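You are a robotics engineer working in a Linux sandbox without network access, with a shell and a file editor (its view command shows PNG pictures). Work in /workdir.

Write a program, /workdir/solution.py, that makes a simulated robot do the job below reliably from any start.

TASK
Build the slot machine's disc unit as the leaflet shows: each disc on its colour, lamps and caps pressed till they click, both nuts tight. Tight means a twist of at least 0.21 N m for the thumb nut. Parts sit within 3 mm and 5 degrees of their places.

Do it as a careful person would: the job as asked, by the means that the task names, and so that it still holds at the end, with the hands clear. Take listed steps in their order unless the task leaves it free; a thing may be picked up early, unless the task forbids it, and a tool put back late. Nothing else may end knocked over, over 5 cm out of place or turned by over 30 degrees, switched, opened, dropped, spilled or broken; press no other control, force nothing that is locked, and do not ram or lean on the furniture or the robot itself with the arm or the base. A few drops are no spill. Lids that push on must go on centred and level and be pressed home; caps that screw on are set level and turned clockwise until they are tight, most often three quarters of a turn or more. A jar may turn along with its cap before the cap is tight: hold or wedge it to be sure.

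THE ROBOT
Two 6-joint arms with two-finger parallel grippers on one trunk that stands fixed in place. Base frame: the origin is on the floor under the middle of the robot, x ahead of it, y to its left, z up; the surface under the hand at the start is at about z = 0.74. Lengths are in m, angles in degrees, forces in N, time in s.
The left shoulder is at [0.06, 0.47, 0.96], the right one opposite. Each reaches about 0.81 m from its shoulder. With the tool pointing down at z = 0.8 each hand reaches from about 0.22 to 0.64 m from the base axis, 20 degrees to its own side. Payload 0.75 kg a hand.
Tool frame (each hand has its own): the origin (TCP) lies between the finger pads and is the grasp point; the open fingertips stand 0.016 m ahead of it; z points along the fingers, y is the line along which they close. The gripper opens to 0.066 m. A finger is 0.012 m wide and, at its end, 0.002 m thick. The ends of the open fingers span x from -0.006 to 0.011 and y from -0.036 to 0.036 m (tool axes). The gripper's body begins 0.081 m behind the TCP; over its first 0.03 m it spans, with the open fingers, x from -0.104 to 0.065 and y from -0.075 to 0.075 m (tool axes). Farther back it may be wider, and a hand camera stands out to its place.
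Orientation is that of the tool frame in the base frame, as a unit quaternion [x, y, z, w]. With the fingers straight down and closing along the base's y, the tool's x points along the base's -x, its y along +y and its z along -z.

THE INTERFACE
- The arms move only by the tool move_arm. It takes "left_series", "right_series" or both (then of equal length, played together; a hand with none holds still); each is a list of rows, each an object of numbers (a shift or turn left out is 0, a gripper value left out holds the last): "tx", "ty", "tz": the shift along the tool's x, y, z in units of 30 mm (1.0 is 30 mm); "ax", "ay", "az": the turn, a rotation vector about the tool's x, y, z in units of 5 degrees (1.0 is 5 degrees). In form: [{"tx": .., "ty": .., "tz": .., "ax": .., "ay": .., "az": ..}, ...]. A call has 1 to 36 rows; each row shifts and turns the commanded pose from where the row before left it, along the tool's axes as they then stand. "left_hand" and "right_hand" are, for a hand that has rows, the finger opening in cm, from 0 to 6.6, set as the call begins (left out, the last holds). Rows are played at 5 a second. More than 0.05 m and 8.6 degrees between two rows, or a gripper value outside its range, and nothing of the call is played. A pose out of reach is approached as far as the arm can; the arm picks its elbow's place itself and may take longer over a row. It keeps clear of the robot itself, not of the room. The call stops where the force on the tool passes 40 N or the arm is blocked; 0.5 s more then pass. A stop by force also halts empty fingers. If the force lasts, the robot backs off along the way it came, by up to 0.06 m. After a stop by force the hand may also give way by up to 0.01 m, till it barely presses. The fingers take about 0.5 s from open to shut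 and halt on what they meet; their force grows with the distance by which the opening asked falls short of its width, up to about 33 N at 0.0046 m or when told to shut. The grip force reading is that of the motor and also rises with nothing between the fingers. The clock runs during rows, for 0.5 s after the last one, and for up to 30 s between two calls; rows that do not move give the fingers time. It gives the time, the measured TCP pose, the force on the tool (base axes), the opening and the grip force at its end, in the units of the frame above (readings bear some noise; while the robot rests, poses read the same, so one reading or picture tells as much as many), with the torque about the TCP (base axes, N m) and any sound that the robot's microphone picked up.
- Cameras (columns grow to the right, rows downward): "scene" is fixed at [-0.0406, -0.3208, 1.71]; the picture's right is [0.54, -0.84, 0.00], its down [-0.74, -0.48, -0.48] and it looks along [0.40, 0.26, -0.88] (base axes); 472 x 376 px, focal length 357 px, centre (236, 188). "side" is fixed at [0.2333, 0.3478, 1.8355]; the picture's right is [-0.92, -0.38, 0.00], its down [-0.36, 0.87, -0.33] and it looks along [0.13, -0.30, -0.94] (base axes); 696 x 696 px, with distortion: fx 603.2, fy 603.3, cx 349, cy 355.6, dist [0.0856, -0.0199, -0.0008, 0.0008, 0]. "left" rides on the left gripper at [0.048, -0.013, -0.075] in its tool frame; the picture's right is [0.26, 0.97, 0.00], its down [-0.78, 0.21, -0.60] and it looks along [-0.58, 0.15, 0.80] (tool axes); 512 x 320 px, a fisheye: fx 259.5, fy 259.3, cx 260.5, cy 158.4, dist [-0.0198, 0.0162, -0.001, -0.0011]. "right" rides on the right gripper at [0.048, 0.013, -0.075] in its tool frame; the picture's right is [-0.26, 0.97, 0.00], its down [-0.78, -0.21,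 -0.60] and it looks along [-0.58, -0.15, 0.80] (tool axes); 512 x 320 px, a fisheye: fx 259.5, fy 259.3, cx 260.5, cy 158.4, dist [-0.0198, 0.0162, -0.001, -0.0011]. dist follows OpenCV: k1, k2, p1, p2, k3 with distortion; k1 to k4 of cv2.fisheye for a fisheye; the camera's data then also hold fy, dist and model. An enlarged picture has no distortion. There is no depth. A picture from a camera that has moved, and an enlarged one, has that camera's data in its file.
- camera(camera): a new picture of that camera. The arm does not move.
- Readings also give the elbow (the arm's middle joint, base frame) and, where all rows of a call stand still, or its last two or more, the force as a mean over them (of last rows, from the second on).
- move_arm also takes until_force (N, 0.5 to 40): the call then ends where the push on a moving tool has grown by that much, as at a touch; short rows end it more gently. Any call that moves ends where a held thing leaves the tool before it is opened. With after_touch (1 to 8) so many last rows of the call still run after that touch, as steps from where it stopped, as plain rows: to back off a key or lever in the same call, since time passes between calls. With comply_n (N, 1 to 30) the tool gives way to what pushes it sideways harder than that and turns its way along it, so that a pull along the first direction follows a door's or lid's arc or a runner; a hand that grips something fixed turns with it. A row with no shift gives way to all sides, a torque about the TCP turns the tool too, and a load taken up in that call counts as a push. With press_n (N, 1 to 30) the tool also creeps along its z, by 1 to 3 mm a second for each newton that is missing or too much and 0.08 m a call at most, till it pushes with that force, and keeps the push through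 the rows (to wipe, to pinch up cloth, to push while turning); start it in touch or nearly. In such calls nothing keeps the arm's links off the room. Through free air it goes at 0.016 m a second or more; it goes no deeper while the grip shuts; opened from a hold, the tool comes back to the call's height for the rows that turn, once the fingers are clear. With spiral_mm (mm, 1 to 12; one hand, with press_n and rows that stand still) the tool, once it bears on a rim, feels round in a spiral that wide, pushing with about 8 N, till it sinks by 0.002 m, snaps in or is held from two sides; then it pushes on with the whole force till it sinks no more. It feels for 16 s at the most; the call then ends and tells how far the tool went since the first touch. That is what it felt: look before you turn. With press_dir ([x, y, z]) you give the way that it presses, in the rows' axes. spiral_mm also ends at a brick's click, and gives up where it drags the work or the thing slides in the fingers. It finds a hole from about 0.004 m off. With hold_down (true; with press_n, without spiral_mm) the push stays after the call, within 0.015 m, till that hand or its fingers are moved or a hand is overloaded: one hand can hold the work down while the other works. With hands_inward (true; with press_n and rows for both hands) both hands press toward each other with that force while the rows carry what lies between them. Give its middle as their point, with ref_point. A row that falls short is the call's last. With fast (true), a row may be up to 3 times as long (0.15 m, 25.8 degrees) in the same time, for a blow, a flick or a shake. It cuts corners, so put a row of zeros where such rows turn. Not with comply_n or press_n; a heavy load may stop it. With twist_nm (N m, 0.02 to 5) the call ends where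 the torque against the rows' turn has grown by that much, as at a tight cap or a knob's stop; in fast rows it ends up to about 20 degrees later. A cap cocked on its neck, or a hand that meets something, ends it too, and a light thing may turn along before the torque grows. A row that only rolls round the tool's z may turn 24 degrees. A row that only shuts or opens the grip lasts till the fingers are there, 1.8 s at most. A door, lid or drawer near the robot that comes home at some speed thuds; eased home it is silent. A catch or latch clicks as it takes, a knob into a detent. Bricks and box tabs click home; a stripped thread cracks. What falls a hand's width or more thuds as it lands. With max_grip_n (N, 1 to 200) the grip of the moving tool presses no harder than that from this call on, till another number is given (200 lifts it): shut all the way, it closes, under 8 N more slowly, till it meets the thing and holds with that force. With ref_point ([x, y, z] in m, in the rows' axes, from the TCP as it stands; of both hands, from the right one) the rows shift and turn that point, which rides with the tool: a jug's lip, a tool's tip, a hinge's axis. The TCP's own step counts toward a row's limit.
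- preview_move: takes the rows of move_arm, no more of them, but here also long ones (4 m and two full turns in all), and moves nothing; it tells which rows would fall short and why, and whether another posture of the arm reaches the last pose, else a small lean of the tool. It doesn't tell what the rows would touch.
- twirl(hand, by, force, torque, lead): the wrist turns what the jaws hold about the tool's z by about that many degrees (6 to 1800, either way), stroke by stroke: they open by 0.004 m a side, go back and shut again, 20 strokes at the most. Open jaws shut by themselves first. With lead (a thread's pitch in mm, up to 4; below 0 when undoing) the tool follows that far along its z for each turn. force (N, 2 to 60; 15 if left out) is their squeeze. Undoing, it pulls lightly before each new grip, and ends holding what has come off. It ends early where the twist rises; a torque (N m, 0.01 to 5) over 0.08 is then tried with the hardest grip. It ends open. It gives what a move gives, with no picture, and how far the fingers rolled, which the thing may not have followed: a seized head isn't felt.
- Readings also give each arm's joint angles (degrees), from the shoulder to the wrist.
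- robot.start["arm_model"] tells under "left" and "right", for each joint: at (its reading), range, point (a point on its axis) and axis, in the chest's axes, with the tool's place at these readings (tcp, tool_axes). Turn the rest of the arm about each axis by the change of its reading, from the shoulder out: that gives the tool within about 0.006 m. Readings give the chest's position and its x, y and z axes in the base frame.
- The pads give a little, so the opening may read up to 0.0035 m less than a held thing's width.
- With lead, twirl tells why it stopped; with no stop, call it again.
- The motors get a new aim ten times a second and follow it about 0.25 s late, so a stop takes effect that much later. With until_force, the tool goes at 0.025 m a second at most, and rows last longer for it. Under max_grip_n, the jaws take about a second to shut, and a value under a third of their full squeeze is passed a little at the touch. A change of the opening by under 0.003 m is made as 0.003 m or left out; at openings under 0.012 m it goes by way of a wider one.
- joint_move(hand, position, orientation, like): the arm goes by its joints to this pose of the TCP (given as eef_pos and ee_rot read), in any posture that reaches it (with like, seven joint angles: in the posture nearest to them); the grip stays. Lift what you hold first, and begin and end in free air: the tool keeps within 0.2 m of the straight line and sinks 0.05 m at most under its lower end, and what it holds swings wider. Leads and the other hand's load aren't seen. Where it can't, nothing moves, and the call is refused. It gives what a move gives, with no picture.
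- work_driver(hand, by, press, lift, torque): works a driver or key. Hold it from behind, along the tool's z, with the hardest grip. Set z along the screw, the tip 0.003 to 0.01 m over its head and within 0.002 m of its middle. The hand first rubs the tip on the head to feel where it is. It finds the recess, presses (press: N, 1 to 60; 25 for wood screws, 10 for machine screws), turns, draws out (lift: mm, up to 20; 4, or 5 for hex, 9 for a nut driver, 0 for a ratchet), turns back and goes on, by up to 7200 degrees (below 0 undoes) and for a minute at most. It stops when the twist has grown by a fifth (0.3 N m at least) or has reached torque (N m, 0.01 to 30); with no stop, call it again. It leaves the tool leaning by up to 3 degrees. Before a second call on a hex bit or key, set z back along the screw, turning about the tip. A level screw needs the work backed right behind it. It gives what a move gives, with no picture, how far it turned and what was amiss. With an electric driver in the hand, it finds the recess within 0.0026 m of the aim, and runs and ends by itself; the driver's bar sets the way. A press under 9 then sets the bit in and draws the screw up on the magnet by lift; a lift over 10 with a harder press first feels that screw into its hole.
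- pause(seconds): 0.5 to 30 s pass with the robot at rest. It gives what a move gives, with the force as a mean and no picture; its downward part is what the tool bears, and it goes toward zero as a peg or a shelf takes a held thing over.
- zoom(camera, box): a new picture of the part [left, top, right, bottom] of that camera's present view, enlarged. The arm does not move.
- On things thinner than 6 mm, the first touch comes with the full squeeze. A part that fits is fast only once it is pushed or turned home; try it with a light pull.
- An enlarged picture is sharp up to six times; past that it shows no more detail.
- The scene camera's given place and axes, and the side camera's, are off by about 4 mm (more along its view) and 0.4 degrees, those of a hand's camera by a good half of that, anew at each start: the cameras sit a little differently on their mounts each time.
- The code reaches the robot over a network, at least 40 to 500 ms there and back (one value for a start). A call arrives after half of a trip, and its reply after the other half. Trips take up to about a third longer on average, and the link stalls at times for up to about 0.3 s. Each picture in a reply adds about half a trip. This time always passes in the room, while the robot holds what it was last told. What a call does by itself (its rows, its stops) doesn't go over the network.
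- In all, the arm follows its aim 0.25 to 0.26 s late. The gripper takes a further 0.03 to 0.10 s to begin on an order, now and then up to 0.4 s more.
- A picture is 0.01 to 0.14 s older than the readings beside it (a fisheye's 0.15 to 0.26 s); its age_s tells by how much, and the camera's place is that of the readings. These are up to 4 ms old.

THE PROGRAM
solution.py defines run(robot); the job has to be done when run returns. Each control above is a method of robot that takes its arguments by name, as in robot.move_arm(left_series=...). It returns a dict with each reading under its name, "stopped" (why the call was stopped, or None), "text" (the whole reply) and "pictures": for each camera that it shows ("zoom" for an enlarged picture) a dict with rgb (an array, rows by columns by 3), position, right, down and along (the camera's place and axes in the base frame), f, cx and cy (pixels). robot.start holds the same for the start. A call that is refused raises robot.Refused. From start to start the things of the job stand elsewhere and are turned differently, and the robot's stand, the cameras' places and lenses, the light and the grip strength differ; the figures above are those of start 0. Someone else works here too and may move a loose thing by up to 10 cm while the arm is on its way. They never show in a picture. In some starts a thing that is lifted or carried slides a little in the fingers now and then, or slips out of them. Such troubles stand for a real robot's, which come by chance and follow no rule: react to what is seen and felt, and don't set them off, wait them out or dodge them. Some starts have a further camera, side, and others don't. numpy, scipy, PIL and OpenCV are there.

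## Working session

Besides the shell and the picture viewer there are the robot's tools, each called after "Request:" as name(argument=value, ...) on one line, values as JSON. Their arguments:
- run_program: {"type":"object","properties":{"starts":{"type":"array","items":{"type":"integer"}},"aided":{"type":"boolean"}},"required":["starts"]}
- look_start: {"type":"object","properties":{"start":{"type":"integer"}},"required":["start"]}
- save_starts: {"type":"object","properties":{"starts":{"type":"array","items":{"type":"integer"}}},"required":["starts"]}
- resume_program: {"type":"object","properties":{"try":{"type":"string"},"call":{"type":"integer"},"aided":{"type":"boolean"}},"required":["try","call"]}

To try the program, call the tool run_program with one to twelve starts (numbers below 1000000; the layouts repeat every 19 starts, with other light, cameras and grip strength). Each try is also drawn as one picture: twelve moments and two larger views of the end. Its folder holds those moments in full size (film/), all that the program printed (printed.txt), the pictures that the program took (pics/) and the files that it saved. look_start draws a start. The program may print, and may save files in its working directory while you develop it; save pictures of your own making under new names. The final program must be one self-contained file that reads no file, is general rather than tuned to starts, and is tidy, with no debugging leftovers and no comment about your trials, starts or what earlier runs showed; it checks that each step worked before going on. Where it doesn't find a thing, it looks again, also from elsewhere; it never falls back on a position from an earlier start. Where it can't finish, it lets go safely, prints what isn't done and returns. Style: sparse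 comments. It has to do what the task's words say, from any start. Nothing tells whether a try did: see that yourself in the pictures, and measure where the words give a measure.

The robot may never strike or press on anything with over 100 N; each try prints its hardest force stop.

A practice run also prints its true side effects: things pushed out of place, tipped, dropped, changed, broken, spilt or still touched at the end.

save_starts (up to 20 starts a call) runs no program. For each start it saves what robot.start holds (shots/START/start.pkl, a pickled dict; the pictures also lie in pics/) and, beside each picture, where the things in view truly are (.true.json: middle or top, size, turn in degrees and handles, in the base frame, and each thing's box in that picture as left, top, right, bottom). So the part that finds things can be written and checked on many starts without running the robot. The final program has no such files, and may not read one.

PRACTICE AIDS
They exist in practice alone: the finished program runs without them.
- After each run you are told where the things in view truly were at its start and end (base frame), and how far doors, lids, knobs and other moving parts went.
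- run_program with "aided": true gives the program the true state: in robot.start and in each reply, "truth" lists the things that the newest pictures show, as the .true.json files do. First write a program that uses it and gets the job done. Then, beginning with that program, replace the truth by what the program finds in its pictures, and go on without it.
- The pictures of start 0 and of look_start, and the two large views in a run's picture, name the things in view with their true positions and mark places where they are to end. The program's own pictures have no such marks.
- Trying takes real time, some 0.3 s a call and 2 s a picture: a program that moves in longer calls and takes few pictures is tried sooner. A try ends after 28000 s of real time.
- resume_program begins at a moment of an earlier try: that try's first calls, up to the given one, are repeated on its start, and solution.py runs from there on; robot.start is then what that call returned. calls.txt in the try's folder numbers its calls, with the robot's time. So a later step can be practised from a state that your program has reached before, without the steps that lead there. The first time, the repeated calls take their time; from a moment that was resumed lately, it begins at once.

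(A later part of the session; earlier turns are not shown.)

```bash
cd /workdir; cp /tmp/exp1.py tools/; cat $(ls -d runs/* | tail -1)/printed.txt | tr -s ' ' | cut -c1-330
```

```text
#4 t5 fit 4 fingers 1.00 n101 s2.0 [ 0.93 0.41 1.27 0.37 -0.11 -0.39]
#6 t7 fit 6 fingers 1.00 n85 s2.4 [-0.11 0.08 0.57 0.06 0. 0.13]
#8 t10 fit 8 chassis 0.81 n500 s2.2 [-7.84 -9.79 -4.41 -3.57 0. 2.61]
#10 t14 fit 10 chassis 0.80 n701 s2.5 [ 1.19 0.43 0.56 0.14 -0.02 -0.06]
#10 t14 [-0.61 -0.19 0.61 1.12 -1.54 2.03] [-0.53 0.28 -1.24 0. 0.2 0.52]
#13 t19 fit 13 fingers 0.98 n101 s1.6 [-0.04 -0.02 -4.46 -0.06 -0.15 0.25]
#15 t21 fit 15 fingers 0.96 n77 s1.8 [-0.05 -0.06 0.42 -0.03 0.04 -0.1 ]
#17 t25 fit 17 chassis 0.70 n523 s2.0 [ -7.68 -10.49 4.5 -1.43 2.3 -0.49]
#19 t28 fit 19 chassis 0.95 n773 s1.4 [ 0.22 0.51 -0.55 -0.08 -0.08 -0.04]
#19 t28 [ 0.26 0.07 -0.13 -1.39 1.32 1.13] [ 0.41 -2.68 3.81 0.25 -0.01 -0.17]
#22 t35 fit 22 lamp 0.98 n99 s1.1 [ 1.23 -2.89 0.91 -0.03 -0.02 -0.08]
#24 t38 settle r 1 True [-0.46 1.84 -0.61] [ 0.17 0.16 -0.2 0.01 -0.08 -0.13]
#33 t48 settle r 8 False [-0.43 -0.21 -3.22] [-1.54 -0.63 -0.26 0.1 -0.07 -0.52]
#34 t48 fit 34 lamp 0.83 n10 s0.6 [ 0.17 -0.07 -0.01 0.01 -0.01 -0. ]
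#35 t50 settle r 1 True [-1.54 -0.63 -0.26] [-0.06 0.41 0.06 0.42 -0.59 -0.26]
#36 t53 soft 0.0145 5.7
#37 t54 hard 0.0138 31.6
#37 t54 held [ 4.98 0.44 22.33] [ -8.01 -0.22 -56.73]
#39 t56 fit 39 lamp 0.53 n8 s1.5 [ 0.52 0.81 0.39 0.4 -0.81 -0.04]
#39 t56 held [ 4.98 0.44 22.33] [ -8.01 -0.22 -56.73]
#41 t60 fit 41 chassis 0.55 n247 s1.5 [-0.18 -0.08 0.49 0.01 0.02 -0.03]
#41 t60 fit 41 lamp 0.75 n48 s0.4 [ 0.24 -0.36 0.09 -0.14 -0.26 0. ]
#41 t60 held [ 5.36 0.41 22.23] [ -8.27 -0.07 -56.7 ]
#47 t66 settle r 5 True [ 2.57 1.27 -0.63] [-0.38 0.36 -0.78 0.18 -0.33 -0.13]
#48 t66 fit 48 chassis 0.48 n179 s1.6 [-0.09 0.24 0.21 0.08 -0.07 -0.01]
#48 t66 fit 48 lamp 0.80 n51 s0.9 [ 0.54 -0.09 0.5 -0.04 0.13 -0. ]
#48 t66 held [ 5.57 0. 21.82] [ -8.23 -0.2 -56.7 ]
#56 t75 settle r 8 False [-0.54 0.81 -3.66] [ 0.52 -1.06 0.32 0.08 -1.19 -0.39]
#56 t75 above [109.04 -32.05 10.98] [-0.29 1.16] F [-2.9 -2.5 1.5] M [-0.05 0.02 -0.05] lag [-0.34 -0.7 -0.61 0.1 -0.14 -0.34] w 13.799999999999999
#57 t76 settle r 1 False [ 0.52 -1.06 -3.18] [-1.95 -0.96 -3.07 0.13 -0.78 -0.25]
#57 t76 down 7.8 [108.71 -29.59 10.87] [-0.26 0.75] F [-2.2 -1.6 2.8] M [-0.06 0.12 0.02] lag [-0.27 -0.42 -0.42 -0.04 -0.3 0.21] w 13.799999999999999
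#58 t78 settle r 1 False [-1.95 -0.96 -6.07] [-2.17 -1.26 -6.04 -0.09 -0.9 -0.02]
#58 t78 down 4.8 [108.38 -29.44 10.84] [-0.07 0.9 ] F [-5.2 -5.1 9.3] M [-0.09 -0.06 0.12] lag [-0.18 0.27 -0.42 0.17 -0.28 0.21] w 13.799999999999999
#59 t79 settle r 1 False [-2.17 -1.26 -8.84] [-4.12 -4.47 -6.38 -0.52 -0.86 0.17]
#59 t79 down 2.0 [104.88 -28.08 8.38] [0.36 0.94] F [-1.9 -1.3 13.6] M [-0.16 0.1 -0.08] lag [-0.14 0.63 0.22 0.15 -0.16 -0.47] w 13.799999999999999
#60 t79 fit 60 chassis 0.53 n225 s1.3 [-0.25 -0.1 0.03 0.06 -0.02 0. ]
#60 t79 fit 60 lamp 0.46 n33 s1.6 [ 0.65 -1.15 0.37 0.22 0.08 -0. ]
#60 t79 held [ 5.57 0. 21.82] [ -8.23 -0.2 -56.7 ]
#60 t79 seen [104.88 -28.08 8.38] [0.36 0.94] F [-1.9 -1.3 13.6] M [-0.16 0.1 -0.08] lag [-0.14 0.63 0.22 0.15 -0.16 -0.47] w 13.799999999999999
#61 t82 press 6 [105.84 -28.81 7.52] [0.06 1.15] F [0.2 2.6 7.6] M [-0.07 0.09 -0.11] lag [-0.15 0.52 0.27 0.11 -0.47 -0.51] w 13.799999999999999
#62 t85 press 14 [104.07 -28.05 4.06] [0.52 0.92] F [-2.4 -2.4 14.4] M [-0.14 -0.22 -0.05] lag [-0.15 0.13 0.16 0.04 0.53 -0.29] w 13.799999999999999
#63 t85 fit 63 chassis 0.47 n181 s1.4 [-0.14 0.38 -0.15 0.08 -0.03 -0.02]
#63 t85 fit 63 lamp 0.45 n30 s2.5 [ 1.18 -1.45 0.38 1.42 0.74 -0.01]
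#63 t85 held [ 5.57 0. 21.82] [ -8.23 -0.2 -56.7 ]
#63 t85 seen [104.07 -28.05 4.06] [0.52 0.92] F [-2.4 -2.4 14.4] M [-0.14 -0.22 -0.05] lag [-0.15 0.13 0.16 0.04 0.53 -0.29] w 13.799999999999999
#64 t88 press 22 [102.99 -27.71 3.45] [0.56 0.65] F [-6.2 -6.1 22.8] M [-0.43 -0.55 -0.13] lag [-0.27 -0.02 0.29 0.32 0.72 -0.42] w 13.799999999999999
#65 t92 press 30 [ 96.62 -24.8 -2.65] [2.02 0.04] F [-7.8 -9.6 34.1] M [-0.42 0.49 0.1 ] lag [-0.24 -0.92 0.44 -0.01 3.06 0.02] w 13.799999999999999
#66 t92 resync [ 96.47 -25.1 -2.17] [2.22 0.19] F [1.3 2.3 4.2] M [ 0.04 0.02 -0.04] lag [-0.13 -0.81 -0.05 -0.29 -0.02 0.04] w 13.799999999999999
#69 t96 fit 69 chassis 0.67 n419 s2.4 [ 0.43 0.1 0.58 0.08 -0.06 0.05]
#69 t96 fit 69 lamp 0.13 n7 s2.6 [ 1.88 2. 1.01 -1.56 1.56 0.02]
#69 t96 held [ 96.23 -25.25 -2.71] [ 2.25 0.22 57.25]
#69 t96 left [ 96.23 -25.25 -2.71] [2.25 0.22] F [ 2.2 1.1 -3.6] M [0.01 0.02 0.04] lag [-0.15 -1.88 -0.81 -0.04 -0.19 0.41] w 26.700000000000003
#72 t104 fit 72 disc 0.06 n28 s3.4 [-5.94 16.55 0.45 0.06 -0.1 0.03]
#73 t106 settle l 0 True [-0.67 0.65 -1.15] [-0.67 0.65 -1.15 0.03 0.28 0.16]
#75 t108 settle l 1 True [-0.39 0.71 -3.2 ] [-0.18 0.53 0.07 -0.05 0.03 -0.06]
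#76 t108 fit 76 disc 0.11 n34 s3.9 [17.15 8.32 -1.58 0.02 -0.01 0.16]
#76 t108 settle l 0 True [-0.18 0.53 0.07] [-0.18 0.53 0.07 -0.05 0.03 -0.06]
#77 t113 soft 0.0 0.0
#78 t114 hard 0.0 0.1
#78 t114 held [ 9.39 -2.28 32.86] [-16.78 0.18 -54.78]
#80 t116 fit 80 disc 0.07 n16 s1.4 [-2.68 -3.05 1.35 -0.55 -0.09 -0.03]
#80 t116 held [ 9.39 -2.28 32.86] [-16.78 0.18 -54.78]
#82 t120 fit 82 chassis 0.88 n109 s1.6 [-0.41 0.24 0.11 0.03 0.05 0.09]
#82 t120 fit 82 disc 0.12 n43 s6.1 [18.86 5.22 -4.59 6.83 2.84 0.15]
#82 t120 held [ 9.32 -2.18 32.7 ] [-16.82 0.16 -54.77]
#84 t122 settle l 1 True [ 2.24 -0.88 1.28] [ 0.46 -0.57 1.24 -0.08 -0.41 0.02]
#85 t122 fit 85 chassis 0.89 n101 s1.2 [ 0.01 0.36 -0.08 0.03 0.01 0.03]
#85 t122 fit 85 disc 0.13 n46 s5.1 [22.39 8.99 -2.45 3.66 1.23 0.2 ]
#85 t122 held [ 9.29 -2.13 32.75] [-16.83 0.15 -54.77]
#93 t132 settle l 8 False [ 0.56 -0.57 -1.25] [-0.13 1.47 1.6 0.06 0. -0.4 ]
#93 t132 above [ 1.42 3.03 50.2 ] [-0.06 -0.01] F [-0.4 0.7 1.5] M [ 0.09 0.02 -0.05] lag [-0.26 -0.73 -0.58 -0.06 -0.03 -0. ] w 0.0
#94 t133 settle l 1 False [-0.13 1.47 -1.9 ] [ 0.96 0.13 -1.26 -0.3 -0.2 -0.31]
#94 t133 down 48.3 [ 0.29 1.73 49.57] [0.26 0.25] F [-2.6 4.5 1.5] M [-0.08 0.03 0.08] lag [-0.24 -0.51 -0.64 0.21 -0.07 0.51] w 0.0
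#95 t134 settle l 1 False [ 0.96 0.13 -4.26] [-0.17 0.63 -1.08 -0.29 0.09 0.44]
#95 t134 down 45.3 [ 0.59 2.93 46.38] [ 0.3 -0.04] F [-1. 1.3 1.3] M [0.05 0.11 0.07] lag [-0.29 -0.38 -0.72 0.46 0.01 -0.18] w 0.0
#96 t135 settle l 1 False [-0.17 0.63 -7.94] [ 0.45 -0.74 2.28 -1.04 -0.2 0.37]
#96 t135 down 38.4 [-0.65 2.08 36.16] [0.99 0.38] F [-4.1 5.3 1.4] M [ 0.06 0.08 -0.04] lag [-0.21 -0.63 -0.66 0.19 -0.15 -0.54] w 0.0
#97 t136 settle l 1 False [ 0.45 -0.74 -4.58] [-1.28 0.97 -3.05 -0.42 0.1 -0.21]
#97 t136 down 31.6 [ 0.74 4.08 34.63] [ 0.43 -0.02] F [-2.4 2.8 4. ] M [-0.07 0.02 -0.02] lag [-0.24 -0.23 -0.87 0.18 0.28 -0.47] w 0.0
#98 t137 settle l 1 False [-1.28 0.97 -9.91] [-1.46 1.09 -9.63 -0.21 0.27 -0.16]
#98 t137 down 24.7 [ 0.83 4.28 34.35] [ 0.26 -0.22] F [ 0.1 2.2 15.6] M [0.32 0.22 0.07] lag [-0.25 0.28 0.22 -0.27 -1.18 0.08] w 0.0
#99 t138 settle l 1 False [ -1.45 1.09 -16.49] [ -1.81 1.52 -16.39 0.69 0.86 -0.07]
#99 t138 down 17.9 [ 1.19 4.7 34.25] [-0.53 -0.96] F [-7.2 11.9 27.7] M [0.48 0.35 0.05] lag [-0.31 1.99 0.11 -0.25 -1.58 0.01] w 0.0
 #100 move_arm {'stopped': 'stopped in row 2 (left hand): the force on the tool passed its limit at 50 N (the readings are from after the stop); the commanded pose is now the measured one', 'stops so far': '1, the hardest at 50 N', 'stopped in row 2 (left hand)': 'the force on the tool passed its limit at 50 N (the readings are 
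 #101 joint_move {'stops so far': '1, the hardest at 50 N'}
#101 t140 settle l 2 False [ -1.81 1.52 -23.25] [ -2.11 2.96 -24.17 1.11 0.91 -0.14]
#101 t140 down 11.0 [ 2.56 5.25 35.17] [-0.94 -1.09] F [-1.1 0.6 1.1] M [0.07 0.05 0.05] lag [-0.02 -0.69 -0.33 0.18 -0.29 -0.23] w 0.0
#102 t140 fit 102 chassis 0.86 n93 s1.1 [ 0.33 0.11 -0.13 0. -0. -0.01]
#102 t140 fit 102 disc 0.10 n36 s4.7 [22.03 4.26 -1.13 4.42 -1.05 0.18]
#102 t140 held [ 9.28 -2.3 32.99] [-16.85 0.17 -54.76]
#102 t140 seen [ 2.61 5.18 34.95] [-0.94 -1.07] F [-1.1 0.6 1.1] M [0.07 0.05 0.05] lag [-0.02 -0.69 -0.33 0.18 -0.29 -0.23] w 0.0
 #103 move_arm {'stops so far': '1, the hardest at 50 N'}
 #104 move_arm {'stops so far': '1, the hardest at 50 N'}
#105 t144 fit 105 chassis 0.78 n131 s1.5 [ 0.27 -0.24 -0.15 -0.04 -0.01 0.01]
#105 t144 fit 105 disc 0.10 n44 s3.6 [18.81 -1.82 -0.71 1.23 -2.81 0.12]
#105 t144 held [ 2.53 5.16 34.87] [-0.94 -1.07 57.28]
#105 t144 left [ 2.53 5.16 34.87] [-0.94 -1.07] F [ 0. 0.5 -3.5] M [-0.03 -0.06 0.03] lag [ 0.07 -2.07 -1.06 0.12 -0.07 -0.22] w 36.1
 #106 move_arm {'stops so far': '1, the hardest at 50 N'}
 #107 move_arm {'stops so far': '1, the hardest at 50 N'}
#108 t152 fit 108 cap 0.98 n125 s0.9 [ 1.72 -0.27 -0.26 0.11 -0.05 0. ]
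 #109 move_arm {'stops so far': '1, the hardest at 50 N'}
#109 t154 settle r 0 True [ 0.84 -1.04 0.35] [ 0.84 -1.04 0.35 -0.11 -0.16 -0.12]
 #110 move_arm {'stops so far': '1, the hardest at 50 N'}
 #111 move_arm {'stops so far': '1, the hardest at 50 N'}
 #112 move_arm {'stops so far': '1, the hardest at 50 N'}
 #113 move_arm {'stops so far': '1, the hardest at 50 N'}
 #114 move_arm {'stops so far': '1, the hardest at 50 N'}
#114 t159 settle r 4 True [ 0.89 0.41 -1.39] [ 0.14 -0.5 0.24 -0.06 -0.29 -0.16]
#115 t159 fit 115 cap 0.95 n37 s4.5 [ 0.94 1.69 -0.11 0.38 -0.23 -0.44]
#115 t159 settle r 0 True [ 0.57 -0.52 -0.39] [ 0.57 -0.52 -0.39 -0.08 -0.23 -0.36]
 #116 move_arm {'stops so far': '1, the hardest at 50 N'}
#116 t163 soft 0.0166 6.7
 #117 move_arm {'stops so far': '1, the hardest at 50 N'}
#117 t165 hard 0.0161 29.2
#117 t165 held [ 9.55 0.12 20.93] [-22.65 0.06 -52.63]
 #118 move_arm {'stops so far': '1, the hardest at 50 N'}
#119 t166 fit 119 cap 0.88 n23 s0.9 [ 0.3 0.5 0.18 -0.29 -0.17 -0.01]
#119 t166 held [ 9.55 0.12 20.93] [-22.65 0.06 -52.63]
 #120 move_arm {'stops so far': '1, the hardest at 50 N'}
#121 t170 fit 121 chassis 0.38 n57 s0.9 [-0.1 0.25 -0.12 0.02 -0.03 -0.01]
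#121 t170 fit 121 cap 0.87 n75 s1.1 [ 0.52 -0.57 1.07 0.07 0.32 0. ]
#121 t170 held [ 9.74 0.08 19.89] [-22.41 -0.13 -52.73]
 #122 move_arm {'stops so far': '1, the hardest at 50 N'}
 #123 move_arm {'stops so far': '1, the hardest at 50 N'}
 #124 move_arm {'stops so far': '1, the hardest at 50 N'}
 #125 move_arm {'stops so far': '1, the hardest at 50 N'}
 #126 move_arm {'stops so far': '1, the hardest at 50 N'}
 #127 move_arm {'stops so far': '1, the hardest at 50 N'}
#127 t177 settle r 5 True [-1.11 0.91 0.79] [ 0.65 0.15 0.47 0.44 -0.5 0.08]
#128 t177 fit 128 chassis 0.11 n16 s0.6 [-0. -0.21 -0.14 -0.01 -0. 0.01]
#128 t177 fit 128 cap 0.84 n32 s0.5 [-0.06 0.21 -0.06 -0.28 -0.58 -0. ]
#128 t177 held [ 9.6 -0.01 19.98] [-22.96 0.12 -52.5 ]
 #129 move_arm {'stops so far': '1, the hardest at 50 N'}
 #130 move_arm {'stops so far': '1, the hardest at 50 N'}
 #131 move_arm {'stops so far': '1, the hardest at 50 N'}
 #132 move_arm {'stops so far': '1, the hardest at 50 N'}
 #133 move_arm {'stops so far': '1, the hardest at 50 N'}
 #134 move_arm {'stops so far': '1, the hardest at 50 N'}
 #135 move_arm {'stops so far': '1, the hardest at 50 N'}
 #136 move_arm {'stops so far': '1, the hardest at 50 N'}
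#136 t186 settle r 8 False [ 0.49 0.08 -2. ] [-0.94 -0.2 0.31 1.14 -0.49 0.01]
#136 t186 above [-0.36 3.55 51.49] [-1.2 0.29] F [-3.9 -5.6 1.7] M [-0.06 0.1 -0.05] lag [-0.39 -1.37 0.5 -0.27 -0.97 0.31] w 16.1
 #137 move_arm {'stops so far': '1, the hardest at 50 N'}
#137 t187 settle r 1 False [-0.94 -0.2 -3.19] [-0.45 -2.75 -2.12 0.34 -0.53 0.1 ]
#137 t187 down 48.3 [-2.79 2.62 50.42] [-0.42 0.46] F [-0.2 2. 1.7] M [-0.09 0. -0.06] lag [-0.41 -1.42 1.05 -0.45 -1.01 0.4 ] w 16.1
 #138 move_arm {'stops so far': '1, the hardest at 50 N'}
#138 t188 settle r 1 False [-0.44 -2.75 -5.12] [-0.72 -2.79 -4.5 -0.15 -0.12 0.13]
#138 t188 down 45.3 [-2.87 2.89 49.79] [0.13 0.15] F [2.3 2.6 7.6] M [-0.17 0.16 -0.06] lag [-0.4 -1.1 1.19 -0.93 -0.72 0.71] w 16.1
 #139 move_arm {'stops so far': '1, the hardest at 50 N'}
#139 t189 settle r 1 False [-0.72 -2.79 -7.8 ] [-1.56 -3.72 -7.47 -0.98 1.04 -0.08]
#139 t189 down 42.0 [-3.93 3.56 49.46] [ 1.15 -0.85] F [ 0.4 2.9 11.3] M [-0.17 0.17 -0.06] lag [-0.52 -0.54 1.25 -0.81 -0.13 0.66] w 16.1
#140 t189 fit 140 chassis 0.21 n28 s0.8 [ 0.14 0.51 -0.04 0.04 -0.03 -0.03]
#140 t189 fit 140 cap nothing 0
#140 t189 held [ 9.6 -0.01 19.98] [-22.96 0.12 -52.5 ]
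#140 t189 seen [-3.93 3.56 49.46] [ 1.15 -0.85] F [ 0.4 2.9 11.3] M [-0.17 0.17 -0.06] lag [-0.52 -0.54 1.25 -0.81 -0.13 0.66] w 16.1
 #141 move_arm {'stops so far': '1, the hardest at 50 N'}
#141 t193 press 6 [-4.08 3.84 49.35] [ 1.14 -0.88] F [1.8 4. 8.6] M [ 0.04 0.03 -0.04] lag [-0.49 -0.6 1.34 -0.88 -0.14 0.89] w 16.1
 #142 move_arm {'stops so far': '1, the hardest at 50 N'}
#142 t196 press 14 [-7.62 5.92 48.81] [ 2.16 -1.58] F [-3.2 -2.8 14.9] M [-0.13 0.15 -0.03] lag [-0.54 -0.76 1.14 -0.52 1.43 0.53] w 16.1
#143 t196 fit 143 chassis 0.20 n26 s2.0 [ 0.38 1.26 0.13 0.13 -0.04 -0.07]
#143 t196 fit 143 cap nothing 1
#143 t196 held [ 9.6 -0.01 19.98] [-22.96 0.12 -52.5 ]
#143 t196 seen [-7.62 5.92 48.81] [ 2.16 -1.58] F [-3.2 -2.8 14.9] M [-0.13 0.15 -0.03] lag [-0.54 -0.76 1.14 -0.52 1.43 0.53] w 16.1
 #144 move_arm {'stops so far': '1, the hardest at 50 N'}
#144 t199 press 22 [-12.06 8.82 1.49] [ 3.31 -1.98] F [ 5.5 6.5 12.4] M [-0.14 0.09 -0.02] lag [-0.36 -5.67 0.34 -0.81 8.37 0.85] w 15.9
 #145 move_arm {'stopped': 'stopped in row 12 (right hand): the force on the tool passed its limit at 40 N (the readings are from after the stop); the commanded pose is now the measured one', 'stops so far': '2, the hardest at 50 N', 'stopped in row 12 (right hand)': 'the force on the tool passed its limit at 40 N (the readings 
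#145 t202 press 30 [-16.4 11.1 -2.66] [ 4.64 -2.74] F [1.5 0.7 0.7] M [-0.07 0.12 0. ] lag [-0.37 -6.31 0.16 -0.69 10.71 0.83] w 15.6
 #146 joint_move {'stops so far': '2, the hardest at 50 N'}
#146 t203 resync [-16.4 11.35 -2.75] [ 4.97 -2.89] F [2.3 7.4 3.3] M [ 0.09 0.09 -0.02] lag [-0.55 -1.17 0.24 -0.18 0.13 -0.18] w 15.6
 #147 move_arm {'stops so far': '2, the hardest at 50 N'}
 #148 move_arm {'stops so far': '2, the hardest at 50 N'}
#149 t207 fit 149 chassis 0.10 n10 s2.0 [-0.38 -1.24 -0.12 -0.13 0.06 0.08]
#149 t207 fit 149 cap nothing 0
#149 t207 held [-16.4 11.35 -2.75] [ 4.97 -2.89 57.01]
#149 t207 left [-16.4 11.35 -2.75] [ 4.97 -2.89] F [ 2.8 3.4 -3.9] M [ 0.08 -0.05 0.02] lag [-0.15 -2.47 -0.46 0.2 -0.05 -0.11] w 28.8
 #150 move_arm {'stops so far': '2, the hardest at 50 N'}
#151 t211 fit 151 spacer 0.99 n159 s0.5 [ 1.32 -1.96 -0.14 -0.01 0.03 -0.01]
 #152 move_arm {'stops so far': '2, the hardest at 50 N'}
 #153 move_arm {'stops so far': '2, the hardest at 50 N'}
 #154 move_arm {'stops so far': '2, the hardest at 50 N'}
 #155 move_arm {'stops so far': '2, the hardest at 50 N'}
 #156 move_arm {'stops so far': '2, the hardest at 50 N'}
#156 t217 settle r 4 True [-1.96 2.49 -3.54] [ 0.08 0.66 0.87 0.11 -0.14 -0.12]
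 #157 move_arm {'stops so far': '2, the hardest at 50 N'}
 #158 move_arm {'stops so far': '2, the hardest at 50 N'}
 #159 move_arm {'stops so far': '2, the hardest at 50 N'}
#159 t221 settle r 2 True [ 2.2 2.47 -1.72] [-0.16 0.39 0.28 -0.31 0.55 0.29]
#160 t221 fit 160 spacer 0.94 n59 s1.7 [-0.15 -0.44 -0.06 -0.07 0.05 0.03]
#160 t221 settle r 0 True [-0.38 0.52 0.25] [-0.38 0.52 0.25 -0.31 0.56 0.35]
 #161 move_arm {'stops so far': '2, the hardest at 50 N'}
#161 t224 soft 0.0175 8.0
 #162 move_arm {'stops so far': '2, the hardest at 50 N'}
#162 t226 hard 0.0168 33.3
#162 t226 held [ 3.64 -0.56 29.32] [ -0.92 0.06 -57.29]
 #163 move_arm {'stops so far': '2, the hardest at 50 N'}
#164 t227 fit 164 spacer 0.87 n26 s0.8 [ 0.08 -0.44 0.06 0.63 -0.48 0. ]
#164 t227 held [ 3.97 -0.31 29.28] [ -0.84 0.84 -57.28]
 #165 move_arm {'stops so far': '2, the hardest at 50 N'}
#166 t230 fit 166 chassis 0.42 n151 s1.9 [-0.43 -0.25 -0.21 -0.01 0.07 0.02]
#166 t230 fit 166 spacer 0.96 n95 s0.8 [ 0.1 -0.6 0.45 -0.1 -0.21 0. ]
#166 t230 held [ 4.39 0.03 28.91] [ -1.05 0.91 -57.28]
 #167 move_arm {'stops so far': '2, the hardest at 50 N'}
 #168 move_arm {'stops so far': '2, the hardest at 50 N'}
#168 t232 settle r 1 True [ 2.03 2.23 -0.09] [0.56 0.56 1.07 0.02 0.02 0.1 ]
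#169 t232 fit 169 chassis 0.41 n133 s0.6 [-0.01 -0.11 -0.1 0.01 -0.01 0.03]
#169 t232 fit 169 spacer 0.95 n94 s0.8 [ 0.19 0.54 -0.25 0.06 0.09 -0. ]
#169 t232 held [ 4.2 -0.46 29.1 ] [ -0.95 0.89 -57.28]
 #170 move_arm {'stops so far': '2, the hardest at 50 N'}
 #171 move_arm {'stops so far': '2, the hardest at 50 N'}
 #172 move_arm {'stops so far': '2, the hardest at 50 N'}
 #173 move_arm {'stops so far': '2, the hardest at 50 N'}
 #174 move_arm {'stops so far': '2, the hardest at 50 N'}
#174 t238 settle r 5 True [ 0.08 0.77 -1.24] [ 0.01 -0.23 0.1 -0.42 0.3 -0.01]
#174 t238 above [184.78 -31.4 48. ] [ 0.47 -0.22] F [ 4. 4.6 -2.2] M [-0.08 0.05 -0.01] lag [-0.12 -1.79 -0.38 0.08 0.27 -0. ] w 16.8
 #175 move_arm {'stops so far': '2, the hardest at 50 N'}
#175 t239 settle r 1 False [ 0.01 -0.23 -3.4 ] [-0.02 -0.94 -1.46 -0.77 0.51 0.23]
#175 t239 down 44.6 [184.07 -31.49 46.06] [ 0.85 -0.37] F [ 5.3 5.2 -1.5] M [-0.09 0.02 -0.06] lag [-0.14 -1.82 0.01 -0.03 -0.29 -0.19] w 16.8
 #176 move_arm {'stops so far': '2, the hardest at 50 N'}
#176 t240 settle r 1 False [-0.02 -0.94 -4.46] [-0.1 -0.25 -2.52 -1.12 0.98 -0.04]
#176 t240 down 41.6 [184.74 -31.29 44.12] [ 1.27 -0.78] F [ 4.4 5.3 -1.3] M [-0.05 0.1 -0.13] lag [-0.11 -1.6 0.05 -0.18 -0.4 -0.33] w 16.8
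 #177 move_arm {'stops so far': '2, the hardest at 50 N'}
#177 t241 settle r 1 False [-0.09 -0.25 -9.45] [ 0.49 0.78 -1.32 -0.83 0.85 -0.22]
#177 t241 down 34.7 [185.85 -31.7 35.98] [ 0.97 -0.7 ] F [-2.8 -1.5 2.2] M [-0.02 0.06 -0.09] lag [-0.12 -0.35 -0.33 -0.12 -0.19 -0.23] w 16.8
 #178 move_arm {'stops so far': '2, the hardest at 50 N'}
#178 t242 settle r 1 True [ 0.5 0.78 -8.25] [ 0. -0.03 0.03 -0.8 0.73 -0.09]
#178 t242 down 27.7 [184.97 -31.36 27.71] [ 0.91 -0.58] F [0.6 0.7 1.6] M [-0.05 0.07 -0.03] lag [-0.11 -0.34 -0.32 -0.2 -0.17 0.17] w 16.8
 #179 move_arm {'stops so far': '2, the hardest at 50 N'}
#179 t244 settle r 1 True [ 0.01 -0.03 -6.91] [ 0.04 0.35 0.44 -0.55 0.71 0.14]
#179 t244 down 20.8 [185.35 -31.33 20.36] [ 0.66 -0.61] F [-0.1 -0.6 2.4] M [-0.04 0.1 0.08] lag [-0.16 -0.3 -0.48 0. 0.04 -0.14] w 16.8
 #180 move_arm {'stops so far': '2, the hardest at 50 N'}
#180 t245 settle r 1 True [ 0.05 0.35 -6.5 ] [-0.18 0.25 -0.22 -0.52 0.59 0.12]
#180 t245 down 13.9 [185.21 -31.13 14.09] [ 0.61 -0.5 ] F [-0.3 -0.2 2.4] M [-0.08 0.11 0.02] lag [-0.11 -0.25 -0.51 -0.08 0.04 -0.01] w 16.8
 #181 move_arm {'stops so far': '2, the hardest at 50 N'}
#181 t246 settle r 1 True [-0.18 0.25 -7.15] [ 0.08 0.06 1.11 -0.44 0.37 0.2 ]
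#181 t246 down 6.9 [185.07 -31.42 5.83] [ 0.49 -0.29] F [-1.4 -0.3 1.5] M [-0.07 0.02 -0.05] lag [-0.08 -0.37 -0.54 -0.23 0.17 -0.14] w 16.8
 #182 move_arm {'stops so far': '2, the hardest at 50 N'}
#182 t247 settle r 1 False [ 0.09 0.06 -5.83] [ 0.55 0.74 -0.69 -0.1 0.14 -0.07]
#182 t247 down 0.0 [185.82 -31.77 0.69] [ 0.12 -0.12] F [-2.3 -3. 6. ] M [-0.14 0.2 -0.15] lag [-0.1 -0.32 -0.45 -0.14 -0.28 -0.2 ] w 16.8
#183 t247 fit 183 chassis 0.36 n83 s1.7 [ 0.07 -0.48 0.33 -0.01 0.02 -0.03]
#183 t247 fit 183 spacer 0.92 n87 s0.6 [-0.3 -0.31 0.11 -0.2 -0.01 0. ]
#183 t247 held [ 4.19 -0.06 29.02] [ -1.09 0.76 -57.28]
#183 t247 seen [185.59 -32.1 0.78] [0.08 0.07] F [-2.3 -3. 6. ] M [-0.14 0.2 -0.15] lag [-0.1 -0.32 -0.45 -0.14 -0.28 -0.2 ] w 16.8
 #184 move_arm {'stops so far': '2, the hardest at 50 N'}
 #185 move_arm {'stops so far': '2, the hardest at 50 N'}
#186 t251 fit 186 chassis 0.62 n238 s2.2 [ 0.07 -0.53 -0.24 0.01 0.01 0.08]
#186 t251 fit 186 spacer 0.99 n104 s0.4 [ 0.25 0.28 -0.25 0.1 -0.17 -0. ]
#186 t251 held [185.76 -31.51 0.69] [-0.09 -0.05 57.3 ]
#186 t251 left [185.76 -31.51 0.69] [-0.09 -0.05] F [-0.7 -0.6 -3.7] M [0.09 0. 0.02] lag [ 0.02 -1.8 -0.83 -0.15 0.03 0.18] w 29.9
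 #187 move_arm {'stops so far': '2, the hardest at 50 N'}
#188 t254 fit 188 nut 1.00 n126 s0.4 [ 0.41 -1.71 0.16 0. -0. -0. ]
 #189 move_arm {'stops so far': '2, the hardest at 50 N'}
#189 t256 settle r 0 True [ 0.64 -0.88 -0.89] [ 0.64 -0.88 -0.89 -0.23 0.19 0.09]
 #190 move_arm {'stops so far': '2, the hardest at 50 N'}
 #191 move_arm {'stops so far': '2, the hardest at 50 N'}
 #192 move_arm {'stops so far': '2, the hardest at 50 N'}
 #193 move_arm {'stops so far': '2, the hardest at 50 N'}
 #194 move_arm {'stops so far': '2, the hardest at 50 N'}
 #195 move_arm {'stops so far': '2, the hardest at 50 N'}
 #196 move_arm {'stops so far': '2, the hardest at 50 N'}
 #197 move_arm {'stops so far': '2, the hardest at 50 N'}
 #198 move_arm {'stops so far': '2, the hardest at 50 N'}
#198 t266 settle r 8 True [-1.63 -1.26 -2.87] [ 0.19 0.41 0.21 0.35 -0.85 0.05]
#199 t266 fit 199 nut 1.00 n68 s0.8 [ 0.12 -0.12 0.23 0.02 0.03 0. ]
 #200 move_arm {'stops so far': '2, the hardest at 50 N'}
 #201 move_arm {'stops so far': '2, the hardest at 50 N'}
 #202 move_arm {'stops so far': '2, the hardest at 50 N'}
 #203 move_arm {'stops so far': '2, the hardest at 50 N'}
 #204 move_arm {'stops so far': '2, the hardest at 50 N'}
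 #205 move_arm {'stops so far': '2, the hardest at 50 N'}
 #206 move_arm {'stops so far': '2, the hardest at 50 N'}
 #207 move_arm {'stops so far': '2, the hardest at 50 N'}
#207 t275 settle r 8 False [0.1 0.36 0.34] [-1. 1.2 0.23 0.5 -0.92 -0.05]
 #208 move_arm {'stops so far': '2, the hardest at 50 N'}
#208 t278 soft 0.0274 7.3
 #209 move_arm {'stops so far': '2, the hardest at 50 N'}
#209 t280 hard 0.0267 31.4
#209 t280 held [-0.06 1.01 19.12] [ 1.08 0.1 -57.29]
 #210 move_arm {'stops so far': '2, the hardest at 50 N'}
#211 t281 fit 211 nut 0.85 n23 s1.8 [ 1. 0.75 -0.42 -0.49 0.2 -0.01]
#211 t281 held [-0.06 1.01 19.12] [ 1.08 0.1 -57.29]
 #212 move_arm {'stops so far': '2, the hardest at 50 N'}
#213 t284 fit 213 chassis 0.56 n207 s1.3 [-0.2 0.05 -0.32 0.01 -0.01 0.02]
#213 t284 fit 213 nut 0.93 n50 s1.3 [ 1.23 0.27 0.49 -0.2 -0.26 -0. ]
#213 t284 held [ 0.71 0.07 18.7 ] [ 0.76 0.1 -57.29]
 #214 move_arm {'stops so far': '2, the hardest at 50 N'}
 #215 move_arm {'stops so far': '2, the hardest at 50 N'}
#215 t287 settle r 1 True [ 1.01 3.53 -0.44] [-0.05 0.4 0.73 -0.24 0.15 -0.24]
#216 t287 fit 216 chassis 0.56 n182 s1.4 [-0.2 -0.14 -0.21 0.01 -0. 0.05]
#216 t287 fit 216 nut 0.87 n47 s0.4 [ 0.17 -0.15 0.16 -0.1 -0.46 0. ]
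#216 t287 held [ 0.92 0.08 18.58] [ 0.33 0.3 -57.29]
 #217 move_arm {'stops so far': '2, the hardest at 50 N'}
 #218 move_arm {'stops so far': '2, the hardest at 50 N'}
 #219 move_arm {'stops so far': '2, the hardest at 50 N'}
 #220 move_arm {'stops so far': '2, the hardest at 50 N'}
 #221 move_arm {'stops so far': '2, the hardest at 50 N'}
 #222 move_arm {'stops so far': '2, the hardest at 50 N'}
 #223 move_arm {'stops so far': '2, the hardest at 50 N'}
 #224 move_arm {'stops so far': '2, the hardest at 50 N'}
#224 t296 settle r 8 False [ 0.1 0.54 -1.9 ] [ 0.78 0.25 1.35 0.55 -0.22 0.01]
#224 t296 above [185.38 -32.08 46.75] [-0.58 0.12] F [-1.1 -2. 0.4] M [-0.1 0.02 -0.08] lag [ 0.1 -0.59 -0.75 0.14 0.15 -0.17] w 26.700000000000003
 #225 move_arm {'stops so far': '2, the hardest at 50 N'}
#225 t297 settle r 1 False [ 0.79 0.25 -2.15] [ 0.84 -0.13 -0.56 0.6 -0.33 -0.25]
#225 t297 down 44.6 [185.02 -32.2 45.16] [-0.64 0.22] F [-4.1 -4.7 1.5] M [-0.06 0.03 -0.04] lag [ 0.08 -0.5 -0.64 -0.26 -0.42 0.1 ] w 26.700000000000003
 #226 move_arm {'stops so far': '2, the hardest at 50 N'}
#226 t298 settle r 1 True [ 0.84 -0.13 -3.56] [-0.16 -0.29 -0.88 0.82 0.03 0.2 ]
#226 t298 down 41.6 [184.69 -31.24 42.48] [-0.8 -0.17] F [-3.1 -3.4 1.9] M [-0.06 0.14 0.06] lag [-0.04 -0.37 -0.63 0.02 -0.44 -0.16] w 26.5
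 #227 move_arm {'stops so far': '2, the hardest at 50 N'}
#227 t299 settle r 1 False [-0.16 -0.29 -2.48] [-0.36 -0.29 -2.38 0.82 0.03 0.2 ]
#227 t299 down 40.0 [184.65 -31.04 42.38] [-0.8 -0.17] F [-6.9 -7.9 7.4] M [ 0.07 -0.06 -0.11] lag [-0.02 -0.09 -0.6 0.02 -0.59 -0.46] w 26.5
#228 t299 fit 228 chassis 0.50 n163 s2.0 [-0.18 0.19 -0.26 0.04 -0.01 0.06]
#228 t299 fit 228 nut 0.93 n50 s0.5 [ 0.34 0.07 -0.12 -0.21 0.17 -0. ]
#228 t299 held [ 1.14 -0.16 18.68] [ 0.34 0.03 -57.29]
#228 t299 seen [184.97 -30.97 42.28] [-0.64 0.05] F [-6.9 -7.9 7.4] M [ 0.07 -0.06 -0.11] lag [-0.02 -0.09 -0.6 0.02 -0.59 -0.46] w 26.5
 #229 twirl {'stops so far': '2, the hardest at 50 N', 'fingers rolled': 153.0, 'strokes': 5}
#229 t372 twirl [182.88 -29.63 17.81] [-0.82 2.06] F [-1.6 -1. 1.7] M [ 0.03 -0.09 0.03] lag [ 0.8 -3.19 -0.78 -1.83 2.09 -175.77] w 66.0
#230 t372 fit 230 chassis 0.51 n73 s4.2 [ 0.13 0.33 -1.25 0.09 -0.12 0.03]
#230 t372 fit 230 nut 0.21 n14 s4.3 [-0.02 2.75 0.71 -3.06 0.19 -0.01]
#230 t372 held [ 1.14 -0.16 18.68] [ 0.34 0.03 -57.29]
#230 t372 seen [182.88 -29.63 17.81] [-0.82 2.06] F [-1.6 -1. 1.7] M [ 0.03 -0.09 0.03] lag [ 0.8 -3.19 -0.78 -1.83 2.09 -175.77] w 66.0
 #231 twirl {'stops so far': '2, the hardest at 50 N', 'fingers rolled': 3.0, 'strokes': 3}
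#231 t445 twirl [181.51 -30.38 1.26] [-1.64 3.72] F [ 0.5 -0.1 2. ] M [-0.03 0.03 0.13] lag [ 1.07 -6.18 0.75 -2.92 1.9 -175.78] w 65.8
#232 t445 fit 232 chassis 0.44 n59 s3.9 [ 0.31 0.73 -1.29 0.23 -0.23 -0.01]
#232 t445 fit 232 nut 0.22 n13 s2.9 [ 1.87 0.21 -0.92 0.23 1.26 -0. ]
#232 t445 held [ 1.14 -0.16 18.68] [ 0.34 0.03 -57.29]
#232 t445 seen [181.51 -30.38 1.26] [-1.64 3.72] F [ 0.5 -0.1 2. ] M [-0.03 0.03 0.13] lag [ 1.07 -6.18 0.75 -2.92 1.9 -175.78] w 65.8
 #233 twirl {'stops so far': '2, the hardest at 50 N', 'fingers rolled': 3.0, 'strokes': 3}
#233 t511 twirl [174.46 -37.01 0.72] [-2.26 4.95] F [-2.3 4. 6.7] M [-0.12 -0.06 -0.01] lag [ 0.19 -7.27 2.61 -3.74 -0.06 -175.58] w 65.3
#234 t511 fit 234 chassis 0.50 n69 s6.2 [ 0.74 2.02 -0.46 0.48 -0.1 -0.01]
#234 t511 fit 234 nut 0.11 n7 s2.4 [-1.02 1.06 0.76 -1.28 -0.64 -0. ]
#234 t511 held [ 1.14 -0.16 18.68] [ 0.34 0.03 -57.29]
#234 t511 seen [174.46 -37.01 0.72] [-2.26 4.95] F [-2.3 4. 6.7] M [-0.12 -0.06 -0.01] lag [ 0.19 -7.27 2.61 -3.74 -0.06 -175.58] w 65.3
 #235 joint_move {'stops so far': '2, the hardest at 50 N'}
 #236 move_arm {'stops so far': '2, the hardest at 50 N'}
 #237 move_arm {'stops so far': '2, the hardest at 50 N'}
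#238 t516 fit 238 chassis 0.41 n63 s3.4 [ 0.15 -0.24 -0.17 -0.02 0.17 0.06]
#238 t516 fit 238 nut 0.12 n9 s3.3 [-0.06 3.51 2.32 -0.32 -0.27 -0.01]
#238 t516 held [174.41 -36.72 0.81] [-2.25 4.94 57.04]
#238 t516 left [174.41 -36.72 0.81] [-2.25 4.94] F [ 2.1 -0.3 -5.9] M [ 0.1 -0.04 0.04] lag [ 0.32 -2. -1.07 -0.04 0.38 0.67] w 40.300000000000004
 #239 move_arm {'stops so far': '2, the hardest at 50 N'}
```

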